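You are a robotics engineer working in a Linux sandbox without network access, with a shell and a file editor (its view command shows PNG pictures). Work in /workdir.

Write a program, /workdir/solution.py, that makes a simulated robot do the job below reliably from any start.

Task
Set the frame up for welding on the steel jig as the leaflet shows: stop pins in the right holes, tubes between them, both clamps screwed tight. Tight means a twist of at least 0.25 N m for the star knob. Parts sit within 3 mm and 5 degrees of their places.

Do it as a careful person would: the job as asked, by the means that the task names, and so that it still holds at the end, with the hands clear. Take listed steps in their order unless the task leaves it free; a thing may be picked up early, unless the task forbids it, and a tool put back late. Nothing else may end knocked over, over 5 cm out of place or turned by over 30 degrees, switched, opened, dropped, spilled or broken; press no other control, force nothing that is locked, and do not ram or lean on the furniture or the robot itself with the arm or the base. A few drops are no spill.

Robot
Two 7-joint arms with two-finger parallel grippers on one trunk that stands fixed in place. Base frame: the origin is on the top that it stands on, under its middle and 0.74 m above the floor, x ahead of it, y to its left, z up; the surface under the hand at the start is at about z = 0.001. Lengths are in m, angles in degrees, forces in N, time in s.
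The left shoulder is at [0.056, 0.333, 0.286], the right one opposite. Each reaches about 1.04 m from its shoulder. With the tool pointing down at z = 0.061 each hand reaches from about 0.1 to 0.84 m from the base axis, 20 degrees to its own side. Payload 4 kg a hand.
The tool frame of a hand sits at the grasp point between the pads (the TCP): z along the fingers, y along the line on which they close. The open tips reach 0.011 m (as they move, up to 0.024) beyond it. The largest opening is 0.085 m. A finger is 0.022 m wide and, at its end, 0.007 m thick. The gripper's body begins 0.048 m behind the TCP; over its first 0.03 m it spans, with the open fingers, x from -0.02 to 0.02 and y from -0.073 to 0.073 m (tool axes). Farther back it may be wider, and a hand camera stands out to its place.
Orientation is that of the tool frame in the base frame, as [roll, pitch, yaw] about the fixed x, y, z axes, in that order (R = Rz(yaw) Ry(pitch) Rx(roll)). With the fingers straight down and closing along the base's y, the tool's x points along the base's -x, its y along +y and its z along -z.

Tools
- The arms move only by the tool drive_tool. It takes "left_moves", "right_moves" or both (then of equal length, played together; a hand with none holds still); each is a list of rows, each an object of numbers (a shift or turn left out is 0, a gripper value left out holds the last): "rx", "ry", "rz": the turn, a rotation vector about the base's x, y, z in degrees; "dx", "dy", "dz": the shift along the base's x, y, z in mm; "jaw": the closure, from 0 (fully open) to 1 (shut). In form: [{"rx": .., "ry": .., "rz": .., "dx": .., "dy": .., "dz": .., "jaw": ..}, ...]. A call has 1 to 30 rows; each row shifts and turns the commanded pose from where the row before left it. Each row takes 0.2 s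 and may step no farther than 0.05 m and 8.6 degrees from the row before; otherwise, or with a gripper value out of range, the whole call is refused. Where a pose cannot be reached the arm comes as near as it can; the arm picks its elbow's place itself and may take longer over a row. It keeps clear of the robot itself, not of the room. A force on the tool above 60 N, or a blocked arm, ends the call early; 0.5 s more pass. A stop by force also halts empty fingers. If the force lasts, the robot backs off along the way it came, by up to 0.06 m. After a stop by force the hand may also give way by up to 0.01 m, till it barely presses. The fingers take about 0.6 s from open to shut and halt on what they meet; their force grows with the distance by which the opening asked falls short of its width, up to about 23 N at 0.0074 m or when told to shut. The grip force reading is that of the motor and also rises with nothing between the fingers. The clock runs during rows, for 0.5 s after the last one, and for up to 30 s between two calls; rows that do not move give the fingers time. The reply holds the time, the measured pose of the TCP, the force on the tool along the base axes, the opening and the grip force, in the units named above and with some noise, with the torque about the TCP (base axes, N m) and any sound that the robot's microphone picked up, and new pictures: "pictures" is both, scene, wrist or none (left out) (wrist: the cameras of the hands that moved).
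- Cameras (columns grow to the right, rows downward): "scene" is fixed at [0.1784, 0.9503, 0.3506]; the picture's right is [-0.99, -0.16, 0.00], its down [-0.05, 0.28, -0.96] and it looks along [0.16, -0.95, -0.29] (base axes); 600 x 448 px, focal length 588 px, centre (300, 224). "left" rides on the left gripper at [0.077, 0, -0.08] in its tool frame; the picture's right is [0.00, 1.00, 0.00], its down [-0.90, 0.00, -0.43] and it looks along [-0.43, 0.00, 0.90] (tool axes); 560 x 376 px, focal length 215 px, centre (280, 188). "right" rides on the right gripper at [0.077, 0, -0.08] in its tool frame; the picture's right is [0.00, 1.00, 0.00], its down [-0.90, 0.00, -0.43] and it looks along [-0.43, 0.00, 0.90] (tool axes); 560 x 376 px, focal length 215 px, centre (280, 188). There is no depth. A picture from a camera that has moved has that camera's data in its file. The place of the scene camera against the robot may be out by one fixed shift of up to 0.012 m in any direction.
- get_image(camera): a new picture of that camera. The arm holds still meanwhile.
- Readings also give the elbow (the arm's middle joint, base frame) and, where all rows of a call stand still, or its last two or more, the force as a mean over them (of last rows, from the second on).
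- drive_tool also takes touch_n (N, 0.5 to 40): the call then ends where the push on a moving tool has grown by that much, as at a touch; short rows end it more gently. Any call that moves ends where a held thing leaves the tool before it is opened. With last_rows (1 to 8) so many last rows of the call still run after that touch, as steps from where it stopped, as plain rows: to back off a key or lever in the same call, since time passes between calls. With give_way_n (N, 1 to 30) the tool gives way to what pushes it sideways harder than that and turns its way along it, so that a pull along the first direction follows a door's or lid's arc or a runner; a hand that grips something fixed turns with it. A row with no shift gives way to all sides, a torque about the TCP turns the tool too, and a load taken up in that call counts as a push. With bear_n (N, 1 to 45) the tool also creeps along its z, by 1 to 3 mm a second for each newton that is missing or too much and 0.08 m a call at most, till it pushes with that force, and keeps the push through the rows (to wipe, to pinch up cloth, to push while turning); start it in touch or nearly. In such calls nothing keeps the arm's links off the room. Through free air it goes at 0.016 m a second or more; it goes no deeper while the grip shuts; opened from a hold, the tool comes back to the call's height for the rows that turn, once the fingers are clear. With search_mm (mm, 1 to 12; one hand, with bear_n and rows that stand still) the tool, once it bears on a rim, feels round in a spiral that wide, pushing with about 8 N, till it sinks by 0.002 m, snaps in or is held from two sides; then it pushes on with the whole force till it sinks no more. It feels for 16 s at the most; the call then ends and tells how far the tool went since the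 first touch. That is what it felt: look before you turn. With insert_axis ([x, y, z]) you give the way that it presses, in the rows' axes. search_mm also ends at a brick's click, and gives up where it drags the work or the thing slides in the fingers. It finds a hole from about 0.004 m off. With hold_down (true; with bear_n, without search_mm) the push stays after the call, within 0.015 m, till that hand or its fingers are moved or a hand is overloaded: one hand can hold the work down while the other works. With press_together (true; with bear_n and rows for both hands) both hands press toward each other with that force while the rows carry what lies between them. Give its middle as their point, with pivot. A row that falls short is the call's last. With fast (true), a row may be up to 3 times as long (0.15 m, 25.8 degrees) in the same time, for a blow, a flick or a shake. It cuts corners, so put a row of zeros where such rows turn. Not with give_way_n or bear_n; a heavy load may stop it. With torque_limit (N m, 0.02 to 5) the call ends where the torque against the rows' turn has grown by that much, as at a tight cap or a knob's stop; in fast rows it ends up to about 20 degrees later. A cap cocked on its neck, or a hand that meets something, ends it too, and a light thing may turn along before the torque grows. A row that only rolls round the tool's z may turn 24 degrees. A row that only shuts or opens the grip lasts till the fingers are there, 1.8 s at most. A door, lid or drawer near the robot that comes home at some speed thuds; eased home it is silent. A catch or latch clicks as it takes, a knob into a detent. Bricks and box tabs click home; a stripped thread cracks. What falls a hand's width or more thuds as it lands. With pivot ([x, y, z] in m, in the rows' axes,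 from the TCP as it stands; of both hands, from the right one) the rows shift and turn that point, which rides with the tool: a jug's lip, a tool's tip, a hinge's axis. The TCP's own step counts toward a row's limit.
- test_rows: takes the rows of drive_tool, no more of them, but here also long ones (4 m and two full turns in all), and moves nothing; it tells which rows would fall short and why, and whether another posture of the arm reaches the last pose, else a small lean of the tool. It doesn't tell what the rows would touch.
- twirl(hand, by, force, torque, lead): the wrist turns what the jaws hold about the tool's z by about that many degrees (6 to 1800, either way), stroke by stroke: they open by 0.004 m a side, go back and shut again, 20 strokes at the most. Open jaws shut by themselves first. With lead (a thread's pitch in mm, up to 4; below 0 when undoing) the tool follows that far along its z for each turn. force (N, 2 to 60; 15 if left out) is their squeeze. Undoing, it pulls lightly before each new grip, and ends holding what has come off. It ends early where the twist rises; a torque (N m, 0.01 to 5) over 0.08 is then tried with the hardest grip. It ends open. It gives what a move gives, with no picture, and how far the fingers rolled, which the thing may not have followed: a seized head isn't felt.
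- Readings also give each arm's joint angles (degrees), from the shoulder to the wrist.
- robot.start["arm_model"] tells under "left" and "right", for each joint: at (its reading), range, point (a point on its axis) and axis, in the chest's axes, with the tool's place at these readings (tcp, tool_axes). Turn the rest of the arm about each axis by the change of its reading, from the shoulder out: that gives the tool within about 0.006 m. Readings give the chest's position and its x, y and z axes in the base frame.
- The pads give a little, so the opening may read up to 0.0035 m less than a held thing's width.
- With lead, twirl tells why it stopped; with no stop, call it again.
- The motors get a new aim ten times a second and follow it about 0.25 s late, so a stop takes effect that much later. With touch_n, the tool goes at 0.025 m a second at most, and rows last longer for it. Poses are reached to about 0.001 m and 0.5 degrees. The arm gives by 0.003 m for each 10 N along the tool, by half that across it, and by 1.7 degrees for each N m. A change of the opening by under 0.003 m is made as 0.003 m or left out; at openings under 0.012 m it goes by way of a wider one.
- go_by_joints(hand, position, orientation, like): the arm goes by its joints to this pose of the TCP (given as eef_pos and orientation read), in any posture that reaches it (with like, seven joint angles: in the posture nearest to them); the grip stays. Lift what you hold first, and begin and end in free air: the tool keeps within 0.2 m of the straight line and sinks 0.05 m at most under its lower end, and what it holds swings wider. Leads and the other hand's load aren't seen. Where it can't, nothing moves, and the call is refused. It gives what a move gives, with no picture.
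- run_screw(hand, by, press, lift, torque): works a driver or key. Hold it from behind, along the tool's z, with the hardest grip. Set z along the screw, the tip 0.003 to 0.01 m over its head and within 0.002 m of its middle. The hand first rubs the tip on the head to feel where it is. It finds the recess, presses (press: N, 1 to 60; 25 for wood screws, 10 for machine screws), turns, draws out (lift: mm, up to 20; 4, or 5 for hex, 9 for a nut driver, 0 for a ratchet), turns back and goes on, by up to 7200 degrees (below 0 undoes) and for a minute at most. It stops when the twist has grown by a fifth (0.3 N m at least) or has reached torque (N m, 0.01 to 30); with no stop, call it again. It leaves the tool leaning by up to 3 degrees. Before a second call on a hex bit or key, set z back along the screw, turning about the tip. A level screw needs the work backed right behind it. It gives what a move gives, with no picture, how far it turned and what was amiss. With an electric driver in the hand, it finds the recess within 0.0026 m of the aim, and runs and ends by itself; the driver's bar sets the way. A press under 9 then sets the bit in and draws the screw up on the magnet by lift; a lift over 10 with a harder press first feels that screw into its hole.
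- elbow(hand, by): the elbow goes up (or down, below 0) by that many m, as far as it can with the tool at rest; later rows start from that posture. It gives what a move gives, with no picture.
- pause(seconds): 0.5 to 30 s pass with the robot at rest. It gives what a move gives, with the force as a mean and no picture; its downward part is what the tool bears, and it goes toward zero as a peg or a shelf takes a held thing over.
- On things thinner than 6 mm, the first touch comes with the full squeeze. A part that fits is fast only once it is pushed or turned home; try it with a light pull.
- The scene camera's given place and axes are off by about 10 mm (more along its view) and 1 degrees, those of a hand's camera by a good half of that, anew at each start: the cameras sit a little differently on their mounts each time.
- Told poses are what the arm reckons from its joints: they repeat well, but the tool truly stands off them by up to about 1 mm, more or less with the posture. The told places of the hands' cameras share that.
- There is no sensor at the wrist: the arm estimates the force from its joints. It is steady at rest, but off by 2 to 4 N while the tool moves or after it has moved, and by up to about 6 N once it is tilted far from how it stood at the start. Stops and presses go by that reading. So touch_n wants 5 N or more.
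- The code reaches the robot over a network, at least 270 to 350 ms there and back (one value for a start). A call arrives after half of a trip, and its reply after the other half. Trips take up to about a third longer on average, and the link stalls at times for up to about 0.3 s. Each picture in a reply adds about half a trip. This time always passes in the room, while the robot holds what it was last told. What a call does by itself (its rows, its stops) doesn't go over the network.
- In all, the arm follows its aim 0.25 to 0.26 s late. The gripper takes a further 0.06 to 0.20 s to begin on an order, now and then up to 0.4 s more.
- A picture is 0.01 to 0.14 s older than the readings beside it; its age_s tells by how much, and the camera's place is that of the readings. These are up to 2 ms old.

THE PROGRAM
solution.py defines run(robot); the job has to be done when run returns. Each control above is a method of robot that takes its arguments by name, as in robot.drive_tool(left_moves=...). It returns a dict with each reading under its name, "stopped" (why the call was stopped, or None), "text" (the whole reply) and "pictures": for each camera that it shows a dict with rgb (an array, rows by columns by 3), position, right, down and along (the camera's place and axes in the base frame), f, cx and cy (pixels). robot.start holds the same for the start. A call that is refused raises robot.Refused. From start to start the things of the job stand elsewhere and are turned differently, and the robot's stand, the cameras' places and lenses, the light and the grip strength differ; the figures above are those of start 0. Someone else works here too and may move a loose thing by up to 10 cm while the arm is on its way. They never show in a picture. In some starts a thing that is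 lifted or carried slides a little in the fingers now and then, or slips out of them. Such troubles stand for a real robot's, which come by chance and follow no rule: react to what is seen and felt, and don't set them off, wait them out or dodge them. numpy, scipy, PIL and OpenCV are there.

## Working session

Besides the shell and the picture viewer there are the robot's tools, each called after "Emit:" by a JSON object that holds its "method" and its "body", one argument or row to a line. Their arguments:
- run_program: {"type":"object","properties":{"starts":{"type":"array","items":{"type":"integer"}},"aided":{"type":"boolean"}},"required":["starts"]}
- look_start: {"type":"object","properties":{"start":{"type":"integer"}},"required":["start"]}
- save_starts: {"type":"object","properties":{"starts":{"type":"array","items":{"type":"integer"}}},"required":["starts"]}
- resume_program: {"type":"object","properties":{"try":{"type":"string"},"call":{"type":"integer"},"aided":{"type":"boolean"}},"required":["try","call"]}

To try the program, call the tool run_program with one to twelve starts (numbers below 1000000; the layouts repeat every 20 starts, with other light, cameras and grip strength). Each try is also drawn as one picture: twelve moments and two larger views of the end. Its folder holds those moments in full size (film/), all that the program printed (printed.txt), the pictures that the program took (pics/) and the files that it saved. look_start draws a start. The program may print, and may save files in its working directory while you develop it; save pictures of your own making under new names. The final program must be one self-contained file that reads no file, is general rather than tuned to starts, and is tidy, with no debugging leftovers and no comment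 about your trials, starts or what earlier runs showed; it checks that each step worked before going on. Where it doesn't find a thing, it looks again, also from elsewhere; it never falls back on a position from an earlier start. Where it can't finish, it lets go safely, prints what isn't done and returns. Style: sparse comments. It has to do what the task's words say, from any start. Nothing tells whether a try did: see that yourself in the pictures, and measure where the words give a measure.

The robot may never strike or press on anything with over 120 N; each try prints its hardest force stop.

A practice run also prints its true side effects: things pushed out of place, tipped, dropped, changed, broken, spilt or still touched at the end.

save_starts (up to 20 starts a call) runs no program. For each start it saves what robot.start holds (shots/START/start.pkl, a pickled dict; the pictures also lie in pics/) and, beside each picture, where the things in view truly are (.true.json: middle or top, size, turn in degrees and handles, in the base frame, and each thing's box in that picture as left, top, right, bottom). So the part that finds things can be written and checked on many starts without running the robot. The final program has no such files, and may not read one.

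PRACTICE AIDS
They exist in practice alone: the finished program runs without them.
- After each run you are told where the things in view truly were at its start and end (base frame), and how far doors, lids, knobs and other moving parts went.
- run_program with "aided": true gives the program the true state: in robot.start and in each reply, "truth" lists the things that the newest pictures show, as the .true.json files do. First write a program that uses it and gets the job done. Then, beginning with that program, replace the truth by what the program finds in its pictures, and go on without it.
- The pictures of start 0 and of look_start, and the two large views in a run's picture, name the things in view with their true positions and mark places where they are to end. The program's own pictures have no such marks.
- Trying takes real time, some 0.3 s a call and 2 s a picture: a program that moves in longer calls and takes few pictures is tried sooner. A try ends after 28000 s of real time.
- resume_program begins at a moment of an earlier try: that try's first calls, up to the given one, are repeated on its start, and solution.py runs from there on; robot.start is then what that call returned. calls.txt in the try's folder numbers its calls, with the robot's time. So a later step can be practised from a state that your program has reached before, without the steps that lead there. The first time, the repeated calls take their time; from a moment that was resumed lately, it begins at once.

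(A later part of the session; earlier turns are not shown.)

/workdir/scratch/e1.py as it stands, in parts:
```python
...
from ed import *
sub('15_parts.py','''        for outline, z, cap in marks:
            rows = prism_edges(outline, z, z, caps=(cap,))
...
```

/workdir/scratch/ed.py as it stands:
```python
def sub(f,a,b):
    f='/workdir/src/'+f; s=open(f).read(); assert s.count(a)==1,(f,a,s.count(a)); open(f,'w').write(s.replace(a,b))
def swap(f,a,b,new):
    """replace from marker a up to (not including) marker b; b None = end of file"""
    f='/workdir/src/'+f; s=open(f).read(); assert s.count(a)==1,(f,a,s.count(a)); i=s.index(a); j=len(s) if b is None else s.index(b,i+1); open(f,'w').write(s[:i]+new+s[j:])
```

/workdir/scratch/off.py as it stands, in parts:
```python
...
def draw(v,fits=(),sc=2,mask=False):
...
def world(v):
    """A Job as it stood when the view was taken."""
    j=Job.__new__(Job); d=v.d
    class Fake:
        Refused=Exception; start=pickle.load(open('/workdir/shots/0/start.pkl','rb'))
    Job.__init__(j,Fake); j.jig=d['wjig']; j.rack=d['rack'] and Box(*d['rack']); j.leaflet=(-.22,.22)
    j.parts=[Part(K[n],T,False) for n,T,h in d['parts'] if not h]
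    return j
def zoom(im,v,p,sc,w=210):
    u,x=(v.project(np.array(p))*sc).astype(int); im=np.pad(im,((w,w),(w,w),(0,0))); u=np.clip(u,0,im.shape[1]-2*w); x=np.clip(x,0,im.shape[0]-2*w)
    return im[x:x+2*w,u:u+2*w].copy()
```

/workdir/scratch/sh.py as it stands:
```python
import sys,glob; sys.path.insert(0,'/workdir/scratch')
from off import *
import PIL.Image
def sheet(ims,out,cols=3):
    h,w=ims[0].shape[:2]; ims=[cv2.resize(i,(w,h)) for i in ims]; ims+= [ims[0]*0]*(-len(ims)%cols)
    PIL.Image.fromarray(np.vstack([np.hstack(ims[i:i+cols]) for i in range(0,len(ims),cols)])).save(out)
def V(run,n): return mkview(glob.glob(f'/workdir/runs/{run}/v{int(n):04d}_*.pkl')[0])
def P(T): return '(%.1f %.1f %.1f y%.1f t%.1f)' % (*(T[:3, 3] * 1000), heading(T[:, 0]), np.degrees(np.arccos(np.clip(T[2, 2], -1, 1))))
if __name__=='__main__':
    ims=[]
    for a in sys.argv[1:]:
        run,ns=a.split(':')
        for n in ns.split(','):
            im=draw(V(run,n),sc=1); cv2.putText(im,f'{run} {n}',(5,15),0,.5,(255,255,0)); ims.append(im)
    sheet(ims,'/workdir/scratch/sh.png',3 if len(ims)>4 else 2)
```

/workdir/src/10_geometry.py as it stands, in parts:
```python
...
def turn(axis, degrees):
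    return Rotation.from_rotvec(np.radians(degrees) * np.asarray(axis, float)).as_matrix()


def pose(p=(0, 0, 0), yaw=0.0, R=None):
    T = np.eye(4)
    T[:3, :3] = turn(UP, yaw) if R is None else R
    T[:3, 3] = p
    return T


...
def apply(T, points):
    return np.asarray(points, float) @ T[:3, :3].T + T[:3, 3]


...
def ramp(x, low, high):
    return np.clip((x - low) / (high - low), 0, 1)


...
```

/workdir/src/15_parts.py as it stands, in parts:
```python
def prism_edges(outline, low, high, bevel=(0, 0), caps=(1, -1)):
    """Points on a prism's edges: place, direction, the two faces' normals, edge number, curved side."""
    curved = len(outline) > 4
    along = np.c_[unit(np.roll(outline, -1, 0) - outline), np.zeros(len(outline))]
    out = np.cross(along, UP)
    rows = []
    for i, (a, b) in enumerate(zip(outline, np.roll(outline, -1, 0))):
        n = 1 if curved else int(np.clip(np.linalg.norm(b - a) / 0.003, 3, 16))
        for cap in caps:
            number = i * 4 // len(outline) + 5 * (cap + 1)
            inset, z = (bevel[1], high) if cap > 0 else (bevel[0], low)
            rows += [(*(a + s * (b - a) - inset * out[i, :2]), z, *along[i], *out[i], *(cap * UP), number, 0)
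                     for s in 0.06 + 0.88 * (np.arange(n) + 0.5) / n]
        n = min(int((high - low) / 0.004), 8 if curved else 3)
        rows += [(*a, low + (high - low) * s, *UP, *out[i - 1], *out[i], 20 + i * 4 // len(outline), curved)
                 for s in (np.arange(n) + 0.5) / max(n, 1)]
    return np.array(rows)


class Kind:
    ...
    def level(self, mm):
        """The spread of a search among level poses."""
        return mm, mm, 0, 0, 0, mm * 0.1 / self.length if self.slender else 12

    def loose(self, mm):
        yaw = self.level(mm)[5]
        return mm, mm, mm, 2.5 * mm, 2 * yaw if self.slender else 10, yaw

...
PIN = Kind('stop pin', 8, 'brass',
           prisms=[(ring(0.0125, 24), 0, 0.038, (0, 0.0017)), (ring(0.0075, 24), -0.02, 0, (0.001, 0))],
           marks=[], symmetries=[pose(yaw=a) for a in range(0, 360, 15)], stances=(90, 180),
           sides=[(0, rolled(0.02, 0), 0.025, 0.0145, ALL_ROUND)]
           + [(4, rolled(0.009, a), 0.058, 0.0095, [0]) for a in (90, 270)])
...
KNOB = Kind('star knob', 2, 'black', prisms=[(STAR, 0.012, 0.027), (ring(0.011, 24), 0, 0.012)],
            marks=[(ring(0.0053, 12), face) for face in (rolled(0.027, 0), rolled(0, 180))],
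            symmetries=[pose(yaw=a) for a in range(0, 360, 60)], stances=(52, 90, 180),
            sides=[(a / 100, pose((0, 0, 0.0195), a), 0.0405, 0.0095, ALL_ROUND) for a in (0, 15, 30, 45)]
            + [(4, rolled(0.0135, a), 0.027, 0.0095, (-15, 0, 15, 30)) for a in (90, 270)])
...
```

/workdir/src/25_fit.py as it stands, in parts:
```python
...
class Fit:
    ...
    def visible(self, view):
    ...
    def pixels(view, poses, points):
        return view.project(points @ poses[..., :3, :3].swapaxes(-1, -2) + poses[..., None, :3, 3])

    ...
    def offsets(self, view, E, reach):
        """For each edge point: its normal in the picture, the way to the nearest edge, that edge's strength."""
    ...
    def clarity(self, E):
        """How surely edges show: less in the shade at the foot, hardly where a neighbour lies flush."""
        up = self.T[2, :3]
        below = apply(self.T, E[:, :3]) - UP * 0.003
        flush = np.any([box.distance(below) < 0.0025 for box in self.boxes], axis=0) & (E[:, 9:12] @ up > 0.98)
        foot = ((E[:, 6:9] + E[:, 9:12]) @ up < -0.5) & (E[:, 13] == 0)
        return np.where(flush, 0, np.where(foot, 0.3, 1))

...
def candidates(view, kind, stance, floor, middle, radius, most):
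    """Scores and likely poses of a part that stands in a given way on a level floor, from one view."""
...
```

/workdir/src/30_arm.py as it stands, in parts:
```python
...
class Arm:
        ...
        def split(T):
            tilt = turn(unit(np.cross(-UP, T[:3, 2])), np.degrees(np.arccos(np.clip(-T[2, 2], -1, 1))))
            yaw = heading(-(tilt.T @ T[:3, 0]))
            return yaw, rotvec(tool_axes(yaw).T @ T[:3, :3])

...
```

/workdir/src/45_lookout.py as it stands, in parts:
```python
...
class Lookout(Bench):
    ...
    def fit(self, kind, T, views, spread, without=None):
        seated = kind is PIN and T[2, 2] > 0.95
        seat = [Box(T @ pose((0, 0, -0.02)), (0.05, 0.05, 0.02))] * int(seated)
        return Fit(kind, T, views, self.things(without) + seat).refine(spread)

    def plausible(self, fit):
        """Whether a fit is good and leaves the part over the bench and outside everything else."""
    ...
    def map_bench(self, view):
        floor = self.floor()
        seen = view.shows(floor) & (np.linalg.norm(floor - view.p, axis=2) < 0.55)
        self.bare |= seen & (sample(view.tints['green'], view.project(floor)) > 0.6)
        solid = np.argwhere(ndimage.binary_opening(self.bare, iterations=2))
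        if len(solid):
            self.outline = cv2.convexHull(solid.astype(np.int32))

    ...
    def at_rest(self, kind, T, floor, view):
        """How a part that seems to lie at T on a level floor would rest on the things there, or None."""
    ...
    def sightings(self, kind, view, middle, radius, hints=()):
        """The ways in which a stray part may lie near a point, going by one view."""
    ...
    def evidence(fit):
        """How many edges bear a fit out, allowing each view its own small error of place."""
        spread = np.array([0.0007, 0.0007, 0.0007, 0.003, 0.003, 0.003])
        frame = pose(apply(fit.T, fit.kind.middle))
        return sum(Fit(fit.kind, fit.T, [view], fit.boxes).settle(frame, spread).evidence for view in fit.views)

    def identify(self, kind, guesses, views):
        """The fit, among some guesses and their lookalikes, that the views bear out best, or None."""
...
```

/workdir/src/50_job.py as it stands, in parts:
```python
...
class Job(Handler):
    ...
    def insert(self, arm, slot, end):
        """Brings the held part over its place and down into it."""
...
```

```bash
cd /workdir; cat > scratch/t20.py <<'E'
import sys; sys.path.insert(0,'/workdir/scratch')
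from sh import *
ims=[]
def lying(x,y,yaw,z=0.0125): return pose((x/1000,y/1000,z),yaw)@pose(R=turn((1,0,0),90))
for run,n,T in [('021_start6',375,lying(366.2,215.1,88.5)),('021_start6',379,lying(366.2,215.1,88.5)),('021_start6',386,lying(366.2,215.1,88.5)),('021_start6',147,lying(330.6,-83.5,-175.4,.0475)),('021_start6',188,lying(492.3,-325.9,29.3)),('021_start19',91,lying(304.9,206.1,86))]:
    v=V(run,n); j=world(v); j.parts=[p for p in j.parts if np.linalg.norm(p.T[:3,3]-T[:3,3])>0.02]
    f=j.fit(PIN,T,[v],PIN.level(1.5))
    E,skin=f.visible(v); _,off,st=f.offsets(v,E,1.5); hits=ramp(st,0.025,0.05)*ramp(np.abs(off),1.5,0.9); w=f.clarity(E)
    print(run,n,P(f.T),'m%.2f ag%.2f sh%.2f'%(f.match,f.agreement,f.shown),[(int(k),int((E[:,12]==k).sum()),round(hits[E[:,12]==k].mean(),1)) for k in np.unique(E[:,12])])
    sc=8; im=draw(v,sc=sc)
    for (u,x),h in zip(f.pixels(v,f.T,E[:,:3]),hits): cv2.circle(im,(int((u+.5)*sc),int((x+.5)*sc)),3,(0,255,255) if h>.5 else (255,0,0),-1)
    ims.append(zoom(im,v,apply(f.T,PIN.middle),sc,260))
sheet(ims,'/workdir/scratch/sh.png',3)
E
python3 scratch/t20.py
```

```text
021_start6 375 (366.5 213.6 12.5 y91.9 t90.0) m0.79 ag0.39 sh1.00 [(0, 6, np.float64(1.0)), (1, 6, np.float64(0.9)), (2, 4, np.float64(0.5)), (3, 3, np.float64(0.0)), (10, 5, np.float64(1.0)), (11, 6, np.float64(1.0)), (20, 8, np.float64(1.0)), (22, 8, np.float64(0.8)), (100, 6, np.float64(1.0)), (101, 6, np.float64(0.9)), (102, 6, np.float64(0.5)), (103, 6, np.float64(0.8)), (120, 5, np.float64(1.0)), (122, 5, np.float64(0.0))]
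021_start6 379 (366.5 214.6 12.5 y88.8 t90.0) m0.86 ag0.86 sh0.00 [(0, 6, np.float64(1.0)), (1, 6, np.float64(1.0)), (2, 1, np.float64(1.0)), (3, 5, np.float64(0.9)), (10, 6, np.float64(1.0)), (11, 4, np.float64(1.0)), (13, 1, np.float64(1.0)), (21, 8, np.float64(1.0)), (23, 8, np.float64(1.0)), (100, 6, np.float64(0.8)), (101, 6, np.float64(0.5)), (102, 6, np.float64(0.0)), (103, 6, np.float64(0.6)), (121, 5, np.float64(1.0)), (123, 5, np.float64(0.8))]
021_start6 386 (366.0 215.2 12.5 y86.8 t90.0) m0.78 ag0.78 sh0.00 [(0, 6, np.float64(1.0)), (1, 4, np.float64(0.8)), (3, 1, np.float64(0.0)), (10, 6, np.float64(1.0)), (11, 6, np.float64(0.8)), (12, 6, np.float64(1.0)), (13, 6, np.float64(1.0)), (21, 8, np.float64(1.0)), (23, 8, np.float64(0.7)), (100, 6, np.float64(0.7)), (101, 4, np.float64(1.0)), (103, 1, np.float64(0.0)), (121, 4, np.float64(0.6)), (123, 4, np.float64(0.0))]
021_start6 147 (330.2 -83.2 47.5 y-176.1 t90.0) m0.87 ag0.87 sh0.50 [(0, 5, np.float64(0.8)), (1, 5, np.float64(0.8)), (10, 6, np.float64(0.9)), (11, 6, np.float64(0.6)), (12, 6, np.float64(1.0)), (13, 6, np.float64(1.0)), (20, 8, np.float64(1.0)), (22, 8, np.float64(0.9)), (100, 5, np.float64(0.8)), (101, 5, np.float64(0.9)), (120, 1, np.float64(1.0)), (122, 1, np.float64(1.0))]
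021_start6 188 (491.9 -326.1 12.5 y29.8 t90.0) m0.95 ag0.85 sh1.00 [(0, 3, np.float64(1.0)), (1, 6, np.float64(0.8)), (2, 1, np.float64(1.0)), (10, 6, np.float64(1.0)), (11, 6, np.float64(1.0)), (12, 6, np.float64(1.0)), (13, 6, np.float64(1.0)), (20, 8, np.float64(1.0)), (22, 8, np.float64(1.0)), (100, 4, np.float64(0.8)), (101, 6, np.float64(1.0)), (102, 1, np.float64(1.0)), (120, 4, np.float64(0.8)), (122, 3, np.float64(1.0))]
021_start19 91 (305.9 206.9 12.5 y86.5 t90.0) m0.95 ag0.95 sh0.00 [(0, 6, np.float64(1.0)), (1, 3, np.float64(1.0)), (3, 1, np.float64(1.0)), (10, 6, np.float64(1.0)), (11, 6, np.float64(1.0)), (12, 6, np.float64(1.0)), (13, 6, np.float64(0.9)), (21, 8, np.float64(1.0)), (23, 8, np.float64(0.8)), (100, 6, np.float64(1.0)), (101, 4, np.float64(1.0)), (103, 1, np.float64(1.0)), (121, 4, np.float64(1.0)), (123, 4, np.float64(0.8))]
```

View /workdir/scratch/sh.png

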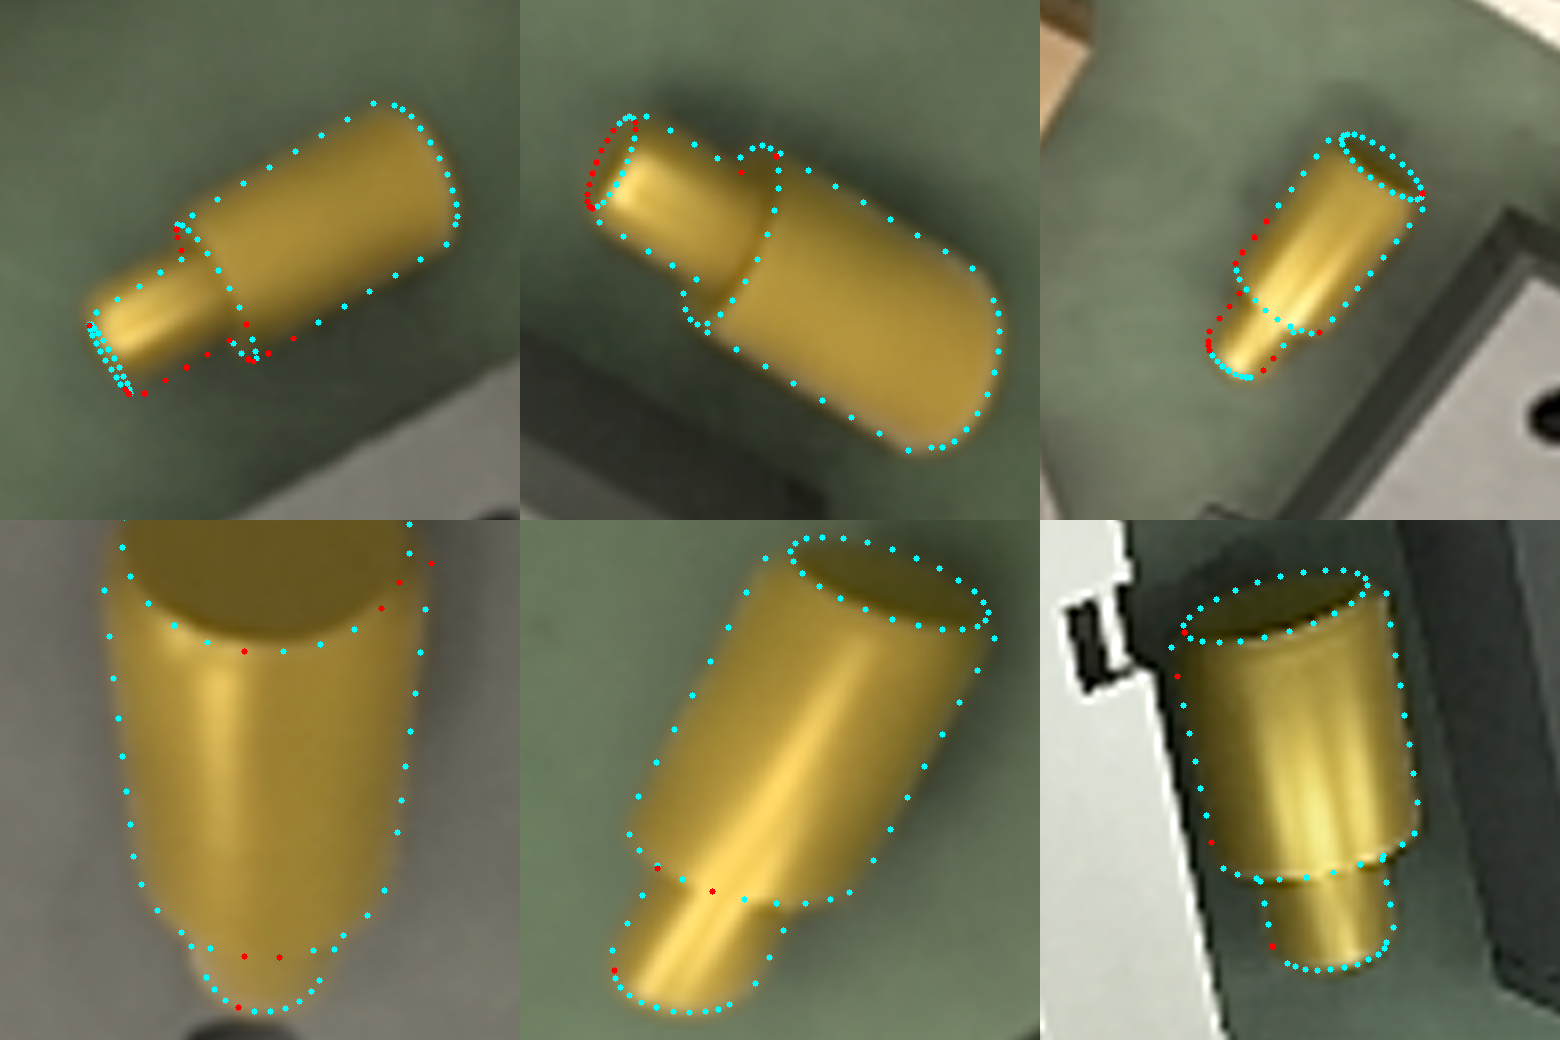

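```bash
cd /workdir; python3 - <<'E'
import sys; sys.path.insert(0,'scratch')
from ed import *
sub('15_parts.py','*out[i], 20 + i * 4 // len(outline), curved)','*out[i], 20 + i * (not curved), curved)')
E
cat > scratch/t19.py <<'E'
import sys; sys.path.insert(0,'/workdir/scratch')
from sh import *
def W(v):
    j=world(v); j.bare=np.unpackbits(v.d['bare'])[:j.bare.size].reshape(j.bare.shape).astype(bool); j.map_bench(v); return j
for run,a,b,kind,near in [('021_start6',375,379,PIN,(0.339,0.219,0)),('021_start6',386,379,PIN,(0.339,0.219,0)),('021_start1',135,138,PIN,(0.475,0.366,0)),('021_start1',141,144,PIN,(0.475,0.366,0)),
   ('020_start25',456,459,KNOB,(0.385,-0.077,0)),('020_start25',463,466,KNOB,(0.385,-0.077,0)),('020_start25',476,479,KNOB,(0.34,0,0)),('020_start25',482,486,KNOB,(0.34,0,0)),('020_start25',489,492,KNOB,(0.338,0.133,0)),
   ('021_start19',558,561,KNOB,(0.293,0.107,0)),('021_start2',533,536,KNOB,(0.381,-0.145,0)),('021_start1',745,748,KNOB,(0.381,0.155,0)),('021_start1',596,599,KNOB,(0.057,0.135,0))]:
    def near_view(n):
        ns=sorted(int(f.split('/v')[-1][:4]) for f in glob.glob(f'/workdir/runs/{run}/v*.pkl')); return V(run,min(ns,key=lambda k:abs(k-n)))
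    A,B=near_view(a),near_view(b); j=W(A); t=time.time()
    s=j.sightings(kind,A,np.array(near),0.15)
    print(run,a,[(P(f.T),round(float(f.agreement),2)) for f in s[:3]])
    if not s: continue
    g=[f.T for f in s[:8]]+[f.T for f in j.sightings(kind,B,apply(s[0].T,kind.middle),0.07)[:4]]
    f=j.identify(kind,g,[A,B]); print('   ->',f and (P(f.T),round(float(f.agreement),2), round(f.match,2),round(j.evidence(f),1)),round(time.time()-t,1))
E
python3 scratch/t19.py
```

```text
021_start6 375 [('(366.3 213.6 12.6 y91.9 t91.3)', 0.63), ('(382.0 216.5 -3.2 y-17.4 t18.3)', 0.6), ('(372.1 214.7 2.9 y16.3 t5.2)', 0.58)]
   -> ('(366.5 214.6 12.5 y89.1 t90.0)', 0.66, np.float64(0.81), np.float64(28.3)) 8.6
021_start6 386 [('(392.6 213.1 7.7 y-8.8 t21.9)', 0.65), ('(386.2 210.6 2.8 y-20.1 t20.0)', 0.54), ('(364.0 213.6 7.9 y86.9 t91.1)', 0.53)]
   -> ('(366.4 214.7 12.5 y88.6 t90.0)', 0.69, np.float64(0.82), np.float64(29.2)) 10.5
021_start1 135 [('(474.8 369.5 12.3 y16.1 t5.0)', 0.59), ('(355.6 459.2 67.9 y41.0 t56.1)', 0.49), ('(412.2 463.2 60.2 y12.1 t46.6)', 0.39)]
   -> ('(475.4 366.2 20.0 y7.7 t0.0)', 0.92, np.float64(0.95), np.float64(26.2)) 10.5
021_start1 141 [('(476.5 369.5 23.2 y18.3 t1.2)', 0.95), ('(480.0 375.3 32.1 y-3.7 t1.6)', 0.93), ('(469.0 356.7 3.7 y0.9 t0.3)', 0.92)]
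   -> ('(474.9 366.8 20.0 y-31.8 t0.0)', 0.64, np.float64(0.8), np.float64(18.4)) 11.0
020_start25 456 [('(365.2 -28.4 48.5 y6.3 t103.9)', 0.64), ('(417.2 16.5 51.8 y90.5 t81.1)', 0.6), ('(360.4 -61.1 64.9 y177.7 t77.4)', 0.59)]
   -> None 14.6
020_start25 463 [('(329.0 4.4 38.2 y170.4 t29.4)', 0.66), ('(443.0 10.1 60.0 y-86.7 t116.3)', 0.59), ('(367.4 -33.9 42.9 y-4.0 t60.2)', 0.58)]
   -> ('(338.4 94.2 38.4 y-172.2 t82.1)', 0.66, np.float64(0.73), np.float64(11.6)) 14.7
020_start25 476 [('(414.2 143.8 67.6 y4.1 t111.1)', 0.66), ('(351.6 14.9 44.5 y-102.3 t54.6)', 0.55), ('(346.9 20.9 54.1 y-89.7 t85.8)', 0.5)]
   -> None 12.1
020_start25 482 [('(325.6 7.6 41.2 y125.8 t56.9)', 0.65), ('(314.8 20.1 44.3 y97.7 t61.1)', 0.61), ('(339.0 117.8 47.8 y-179.5 t87.3)', 0.58)]
   -> None 18.6
020_start25 489 [('(344.8 117.5 47.9 y-170.8 t84.2)', 0.8), ('(329.4 182.0 41.2 y139.8 t39.6)', 0.5), ('(331.1 196.1 41.2 y59.7 t29.5)', 0.5)]
   -> ('(339.8 144.3 54.5 y-0.3 t84.8)', 0.66, np.float64(0.76), np.float64(16.2)) 16.5
021_start19 558 [('(440.5 95.8 49.0 y-89.2 t67.0)', 0.61), ('(429.1 75.1 65.3 y-140.3 t111.6)', 0.61), ('(336.0 -31.8 48.6 y173.2 t88.4)', 0.59)]
   -> None 19.0
021_start2 533 [('(417.9 -51.3 58.7 y0.8 t72.2)', 0.97), ('(414.5 -173.6 58.3 y100.7 t91.9)', 0.72), ('(440.2 -170.0 36.8 y39.7 t26.1)', 0.82)]
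   -> ('(393.1 -144.2 93.0 y102.3 t90.0)', 0.71, np.float64(0.75), np.float64(23.6)) 21.1
021_start1 745 [('(381.1 111.2 59.4 y-142.9 t50.2)', 0.75), ('(371.5 114.0 51.2 y-156.6 t20.1)', 0.62), ('(368.8 118.7 46.8 y20.6 t7.4)', 0.57)]
   -> ('(370.6 126.5 85.5 y22.9 t160.7)', 0.81, np.float64(0.91), np.float64(54.8)) 15.6
021_start1 596 [('(58.4 168.0 3.2 y53.4 t23.4)', 0.75), ('(67.3 163.0 15.8 y-89.4 t87.1)', 0.73), ('(39.3 153.3 7.5 y115.8 t56.7)', 0.65)]
   -> ('(69.5 161.7 19.3 y-84.2 t88.1)', 0.86, np.float64(0.88), np.float64(42.9)) 11.1
```

```bash
cd /workdir; grep -e 'view ' -e sightings -e 'fit identify' runs/021_start19/log.txt | awk -F'[[ ]' '$2>=553 && $2<=564' | sed 's/np.float64//g' | cut -c1-170 | head -12; cat > scratch/t21.py <<'E'
import sys; sys.path.insert(0,'/workdir/scratch')
from sh import *
def W(v):
    j=world(v); j.bare=np.unpackbits(v.d['bare'])[:j.bare.size].reshape(j.bare.shape).astype(bool); j.map_bench(v); return j
run='021_start19'
A,B=V(run,558),V(run,561); j=W(A)
T=[T for nm,T,h in V(run,564).d['parts'] if nm=='star knob'][-1]; print(P(T))
ims=[]
for vs in ([A],[B],[A,B]):
    f=j.fit(KNOB,T,vs,KNOB.loose(1)); print(P(f.T),f.match,f.agreement,f.shown,f.tint,j.plausible(f))
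    if len(vs)==1: ims.append(zoom(draw(vs[0],[(f,(0,255,255))],sc=5),vs[0],T[:3,3],5,300))
for st,fl in product(KNOB.stances,(0,0.018,0.035,0.055)):
    print(round(st[2,2],2),fl,[(round(float(s),2),P(t),j.at_rest(KNOB,t,fl,A) is not None) for s,t in candidates(A,KNOB,st,fl,np.array((0.293,0.107,0)),0.15,8) if np.linalg.norm((t-T)[:2,3])<0.04])
sheet(ims,'/workdir/scratch/sh.png',2)
E
python3 scratch/t21.py
```

```text
[558 1054s]   view seek right [0.311 0.117 0.298] [ 56  22 -20 109  33  41 -68]
[558 1054s]   sightings 12 [('(419.9 95.5 40.0 y16.1 t50.9)', (0.84)), ('(428.7 72.3 60.5 y-150.6 t113.7)', (0.62))]
[561 1062s]   view find_near right [0.443 0.083 0.262] [ 42  35 -19  85  12  62 -63]
[561 1062s]   sightings 10 [('(420.0 90.7 49.8 y178.9 t80.6)', (0.63)), ('(426.6 92.9 41.4 y31.3 t25.9)', (0.6))]
[561 1062s]    fit identify star knob (419.0 95.5 42.5 y16.8 t49.9) sh1.00 m0.87 ag0.77 ti0.65 err[ 0.3  0.1 -0.8] yaw17.0 tilt50
[561 1062s]    fit identify star knob (341.2 -14.2 36.4 y5.4 t58.6) sh0.62 m0.69 ag0.58 ti0.85 no truth
[561 1062s]    fit identify star knob (419.1 95.5 42.6 y16.6 t50.0) sh1.00 m0.87 ag0.77 ti0.65 err[ 0.4  0.1 -0.8] yaw17.0 tilt50
[561 1062s]    fit identify star knob (419.0 95.4 42.7 y16.8 t49.8) sh1.00 m0.86 ag0.77 ti0.65 err[ 0.3  0.1 -0.6] yaw17.0 tilt50
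[561 1062s]    fit identify star knob (419.0 95.5 42.7 y16.4 t49.9) sh1.00 m0.86 ag0.76 ti0.65 err[ 0.3  0.1 -0.7] yaw17.0 tilt50
[561 1062s]    fit identify star knob (420.4 78.1 73.3 y32.2 t167.7) sh1.00 m0.69 ag0.57 ti0.57 err[ 0.4 -4.2  8.1] yaw17.0 tilt50
[561 1062s]    fit identify star knob (419.0 95.5 42.6 y16.8 t49.9) sh1.00 m0.87 ag0.77 ti0.65 err[ 0.3  0.1 -0.7] yaw17.0 tilt50
[561 1062s]    fit identify star knob (420.0 78.5 73.1 y32.2 t169.2) sh1.00 m0.71 ag0.61 ti0.57 err[ 0.4 -4.1  7.9] yaw17.0 tilt50
(419.0 95.4 42.7 y16.8 t49.8)
(419.3 95.6 41.8 y15.2 t50.6) 0.8881118881118882 0.8346809440559442 0.9 0.6971182920387946 True
(418.5 95.4 41.1 y19.4 t49.6) 0.8558906535046144 0.7983156971226776 0.7142857142857143 0.6074256071526754 True
(419.0 95.5 42.8 y16.5 t49.9) 0.8566603988327057 0.8033301994163529 0.9 0.6506561427687101 True
1.0 0 [(0.57, '(433.0 97.0 0.0 y44.8 t0.0)', False), (0.52, '(427.0 81.0 0.0 y0.0 t0.0)', False), (0.4, '(411.0 97.0 0.0 y53.7 t0.0)', False), (0.35, '(401.0 83.0 0.0 y53.7 t0.0)', False)]
1.0 0.018 [(0.56, '(429.0 97.0 18.0 y53.7 t0.0)', False), (0.51, '(419.0 83.0 18.0 y53.7 t0.0)', False), (0.41, '(405.0 97.0 18.0 y9.0 t0.0)', False), (0.38, '(387.0 99.0 18.0 y17.9 t0.0)', False)]
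1.0 0.035 [(0.56, '(423.0 97.0 35.0 y53.7 t0.0)', True)]
1.0 0.055 [(0.54, '(415.0 99.0 55.0 y44.8 t0.0)', False)]
0.62 0 [(0.58, '(439.0 83.0 8.7 y-159.4 t52.0)', False), (0.55, '(433.0 113.0 8.7 y0.0 t52.0)', False), (0.55, '(415.0 99.0 8.7 y86.7 t52.0)', False), (0.54, '(439.0 65.0 8.7 y178.9 t52.0)', False), (0.41, '(391.0 117.0 8.7 y16.3 t52.0)', False), (0.37, '(391.0 85.0 8.7 y173.5 t52.0)', False), (0.36, '(383.0 99.0 8.7 y81.3 t52.0)', False)]
0.62 0.018 [(0.58, '(437.0 87.0 26.7 y-137.8 t52.0)', False), (0.56, '(419.0 85.0 26.7 y178.9 t52.0)', False), (0.55, '(425.0 113.0 26.7 y0.0 t52.0)', False), (0.55, '(417.0 69.0 26.7 y151.8 t52.0)', False)]
0.62 0.035 [(0.57, '(437.0 91.0 43.7 y-121.5 t52.0)', True), (0.55, '(411.0 85.0 43.7 y-175.7 t52.0)', True), (0.55, '(425.0 115.0 43.7 y-7.7 t52.0)', True), (0.54, '(411.0 73.0 43.7 y151.8 t52.0)', True), (0.52, '(405.0 115.0 43.7 y37.9 t52.0)', True)]
0.62 0.055 [(0.6, '(427.0 89.0 63.7 y-121.5 t52.0)', False), (0.58, '(411.0 117.0 63.7 y0.0 t52.0)', False), (0.55, '(401.0 87.0 63.7 y124.7 t52.0)', False), (0.52, '(395.0 115.0 63.7 y37.9 t52.0)', False)]
0.0 0 [(0.7, '(417.0 101.0 18.0 y28.0 t90.0)', False), (0.67, '(433.0 99.0 18.0 y83.9 t90.0)', False), (0.59, '(439.0 69.0 18.0 y-147.5 t90.0)', False)]
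0.0 0.018 [(0.7, '(423.0 93.0 36.0 y-7.7 t90.0)', False), (0.7, '(409.0 103.0 36.0 y33.6 t90.0)', False), (0.65, '(431.0 71.0 36.0 y-153.1 t90.0)', False)]
0.0 0.035 [(0.68, '(405.0 107.0 53.0 y28.0 t90.0)', True), (0.63, '(387.0 89.0 53.0 y179.0 t90.0)', True), (0.59, '(425.0 73.0 53.0 y-153.1 t90.0)', True)]
0.0 0.055 [(0.71, '(401.0 95.0 73.0 y89.5 t90.0)', False)]
-1.0 0 [(0.57, '(437.0 97.0 27.0 y44.8 t180.0)', False), (0.49, '(431.0 81.0 27.0 y53.7 t180.0)', False), (0.41, '(417.0 97.0 27.0 y53.7 t180.0)', False), (0.33, '(405.0 81.0 27.0 y53.7 t180.0)', False)]
-1.0 0.018 [(0.58, '(431.0 99.0 45.0 y44.8 t180.0)', False), (0.42, '(409.0 95.0 45.0 y9.0 t180.0)', False)]
-1.0 0.035 [(0.56, '(427.0 97.0 62.0 y53.7 t180.0)', True)]
-1.0 0.055 [(0.57, '(421.0 99.0 82.0 y9.0 t180.0)', False), (0.41, '(387.0 93.0 82.0 y44.8 t180.0)', False)]
```

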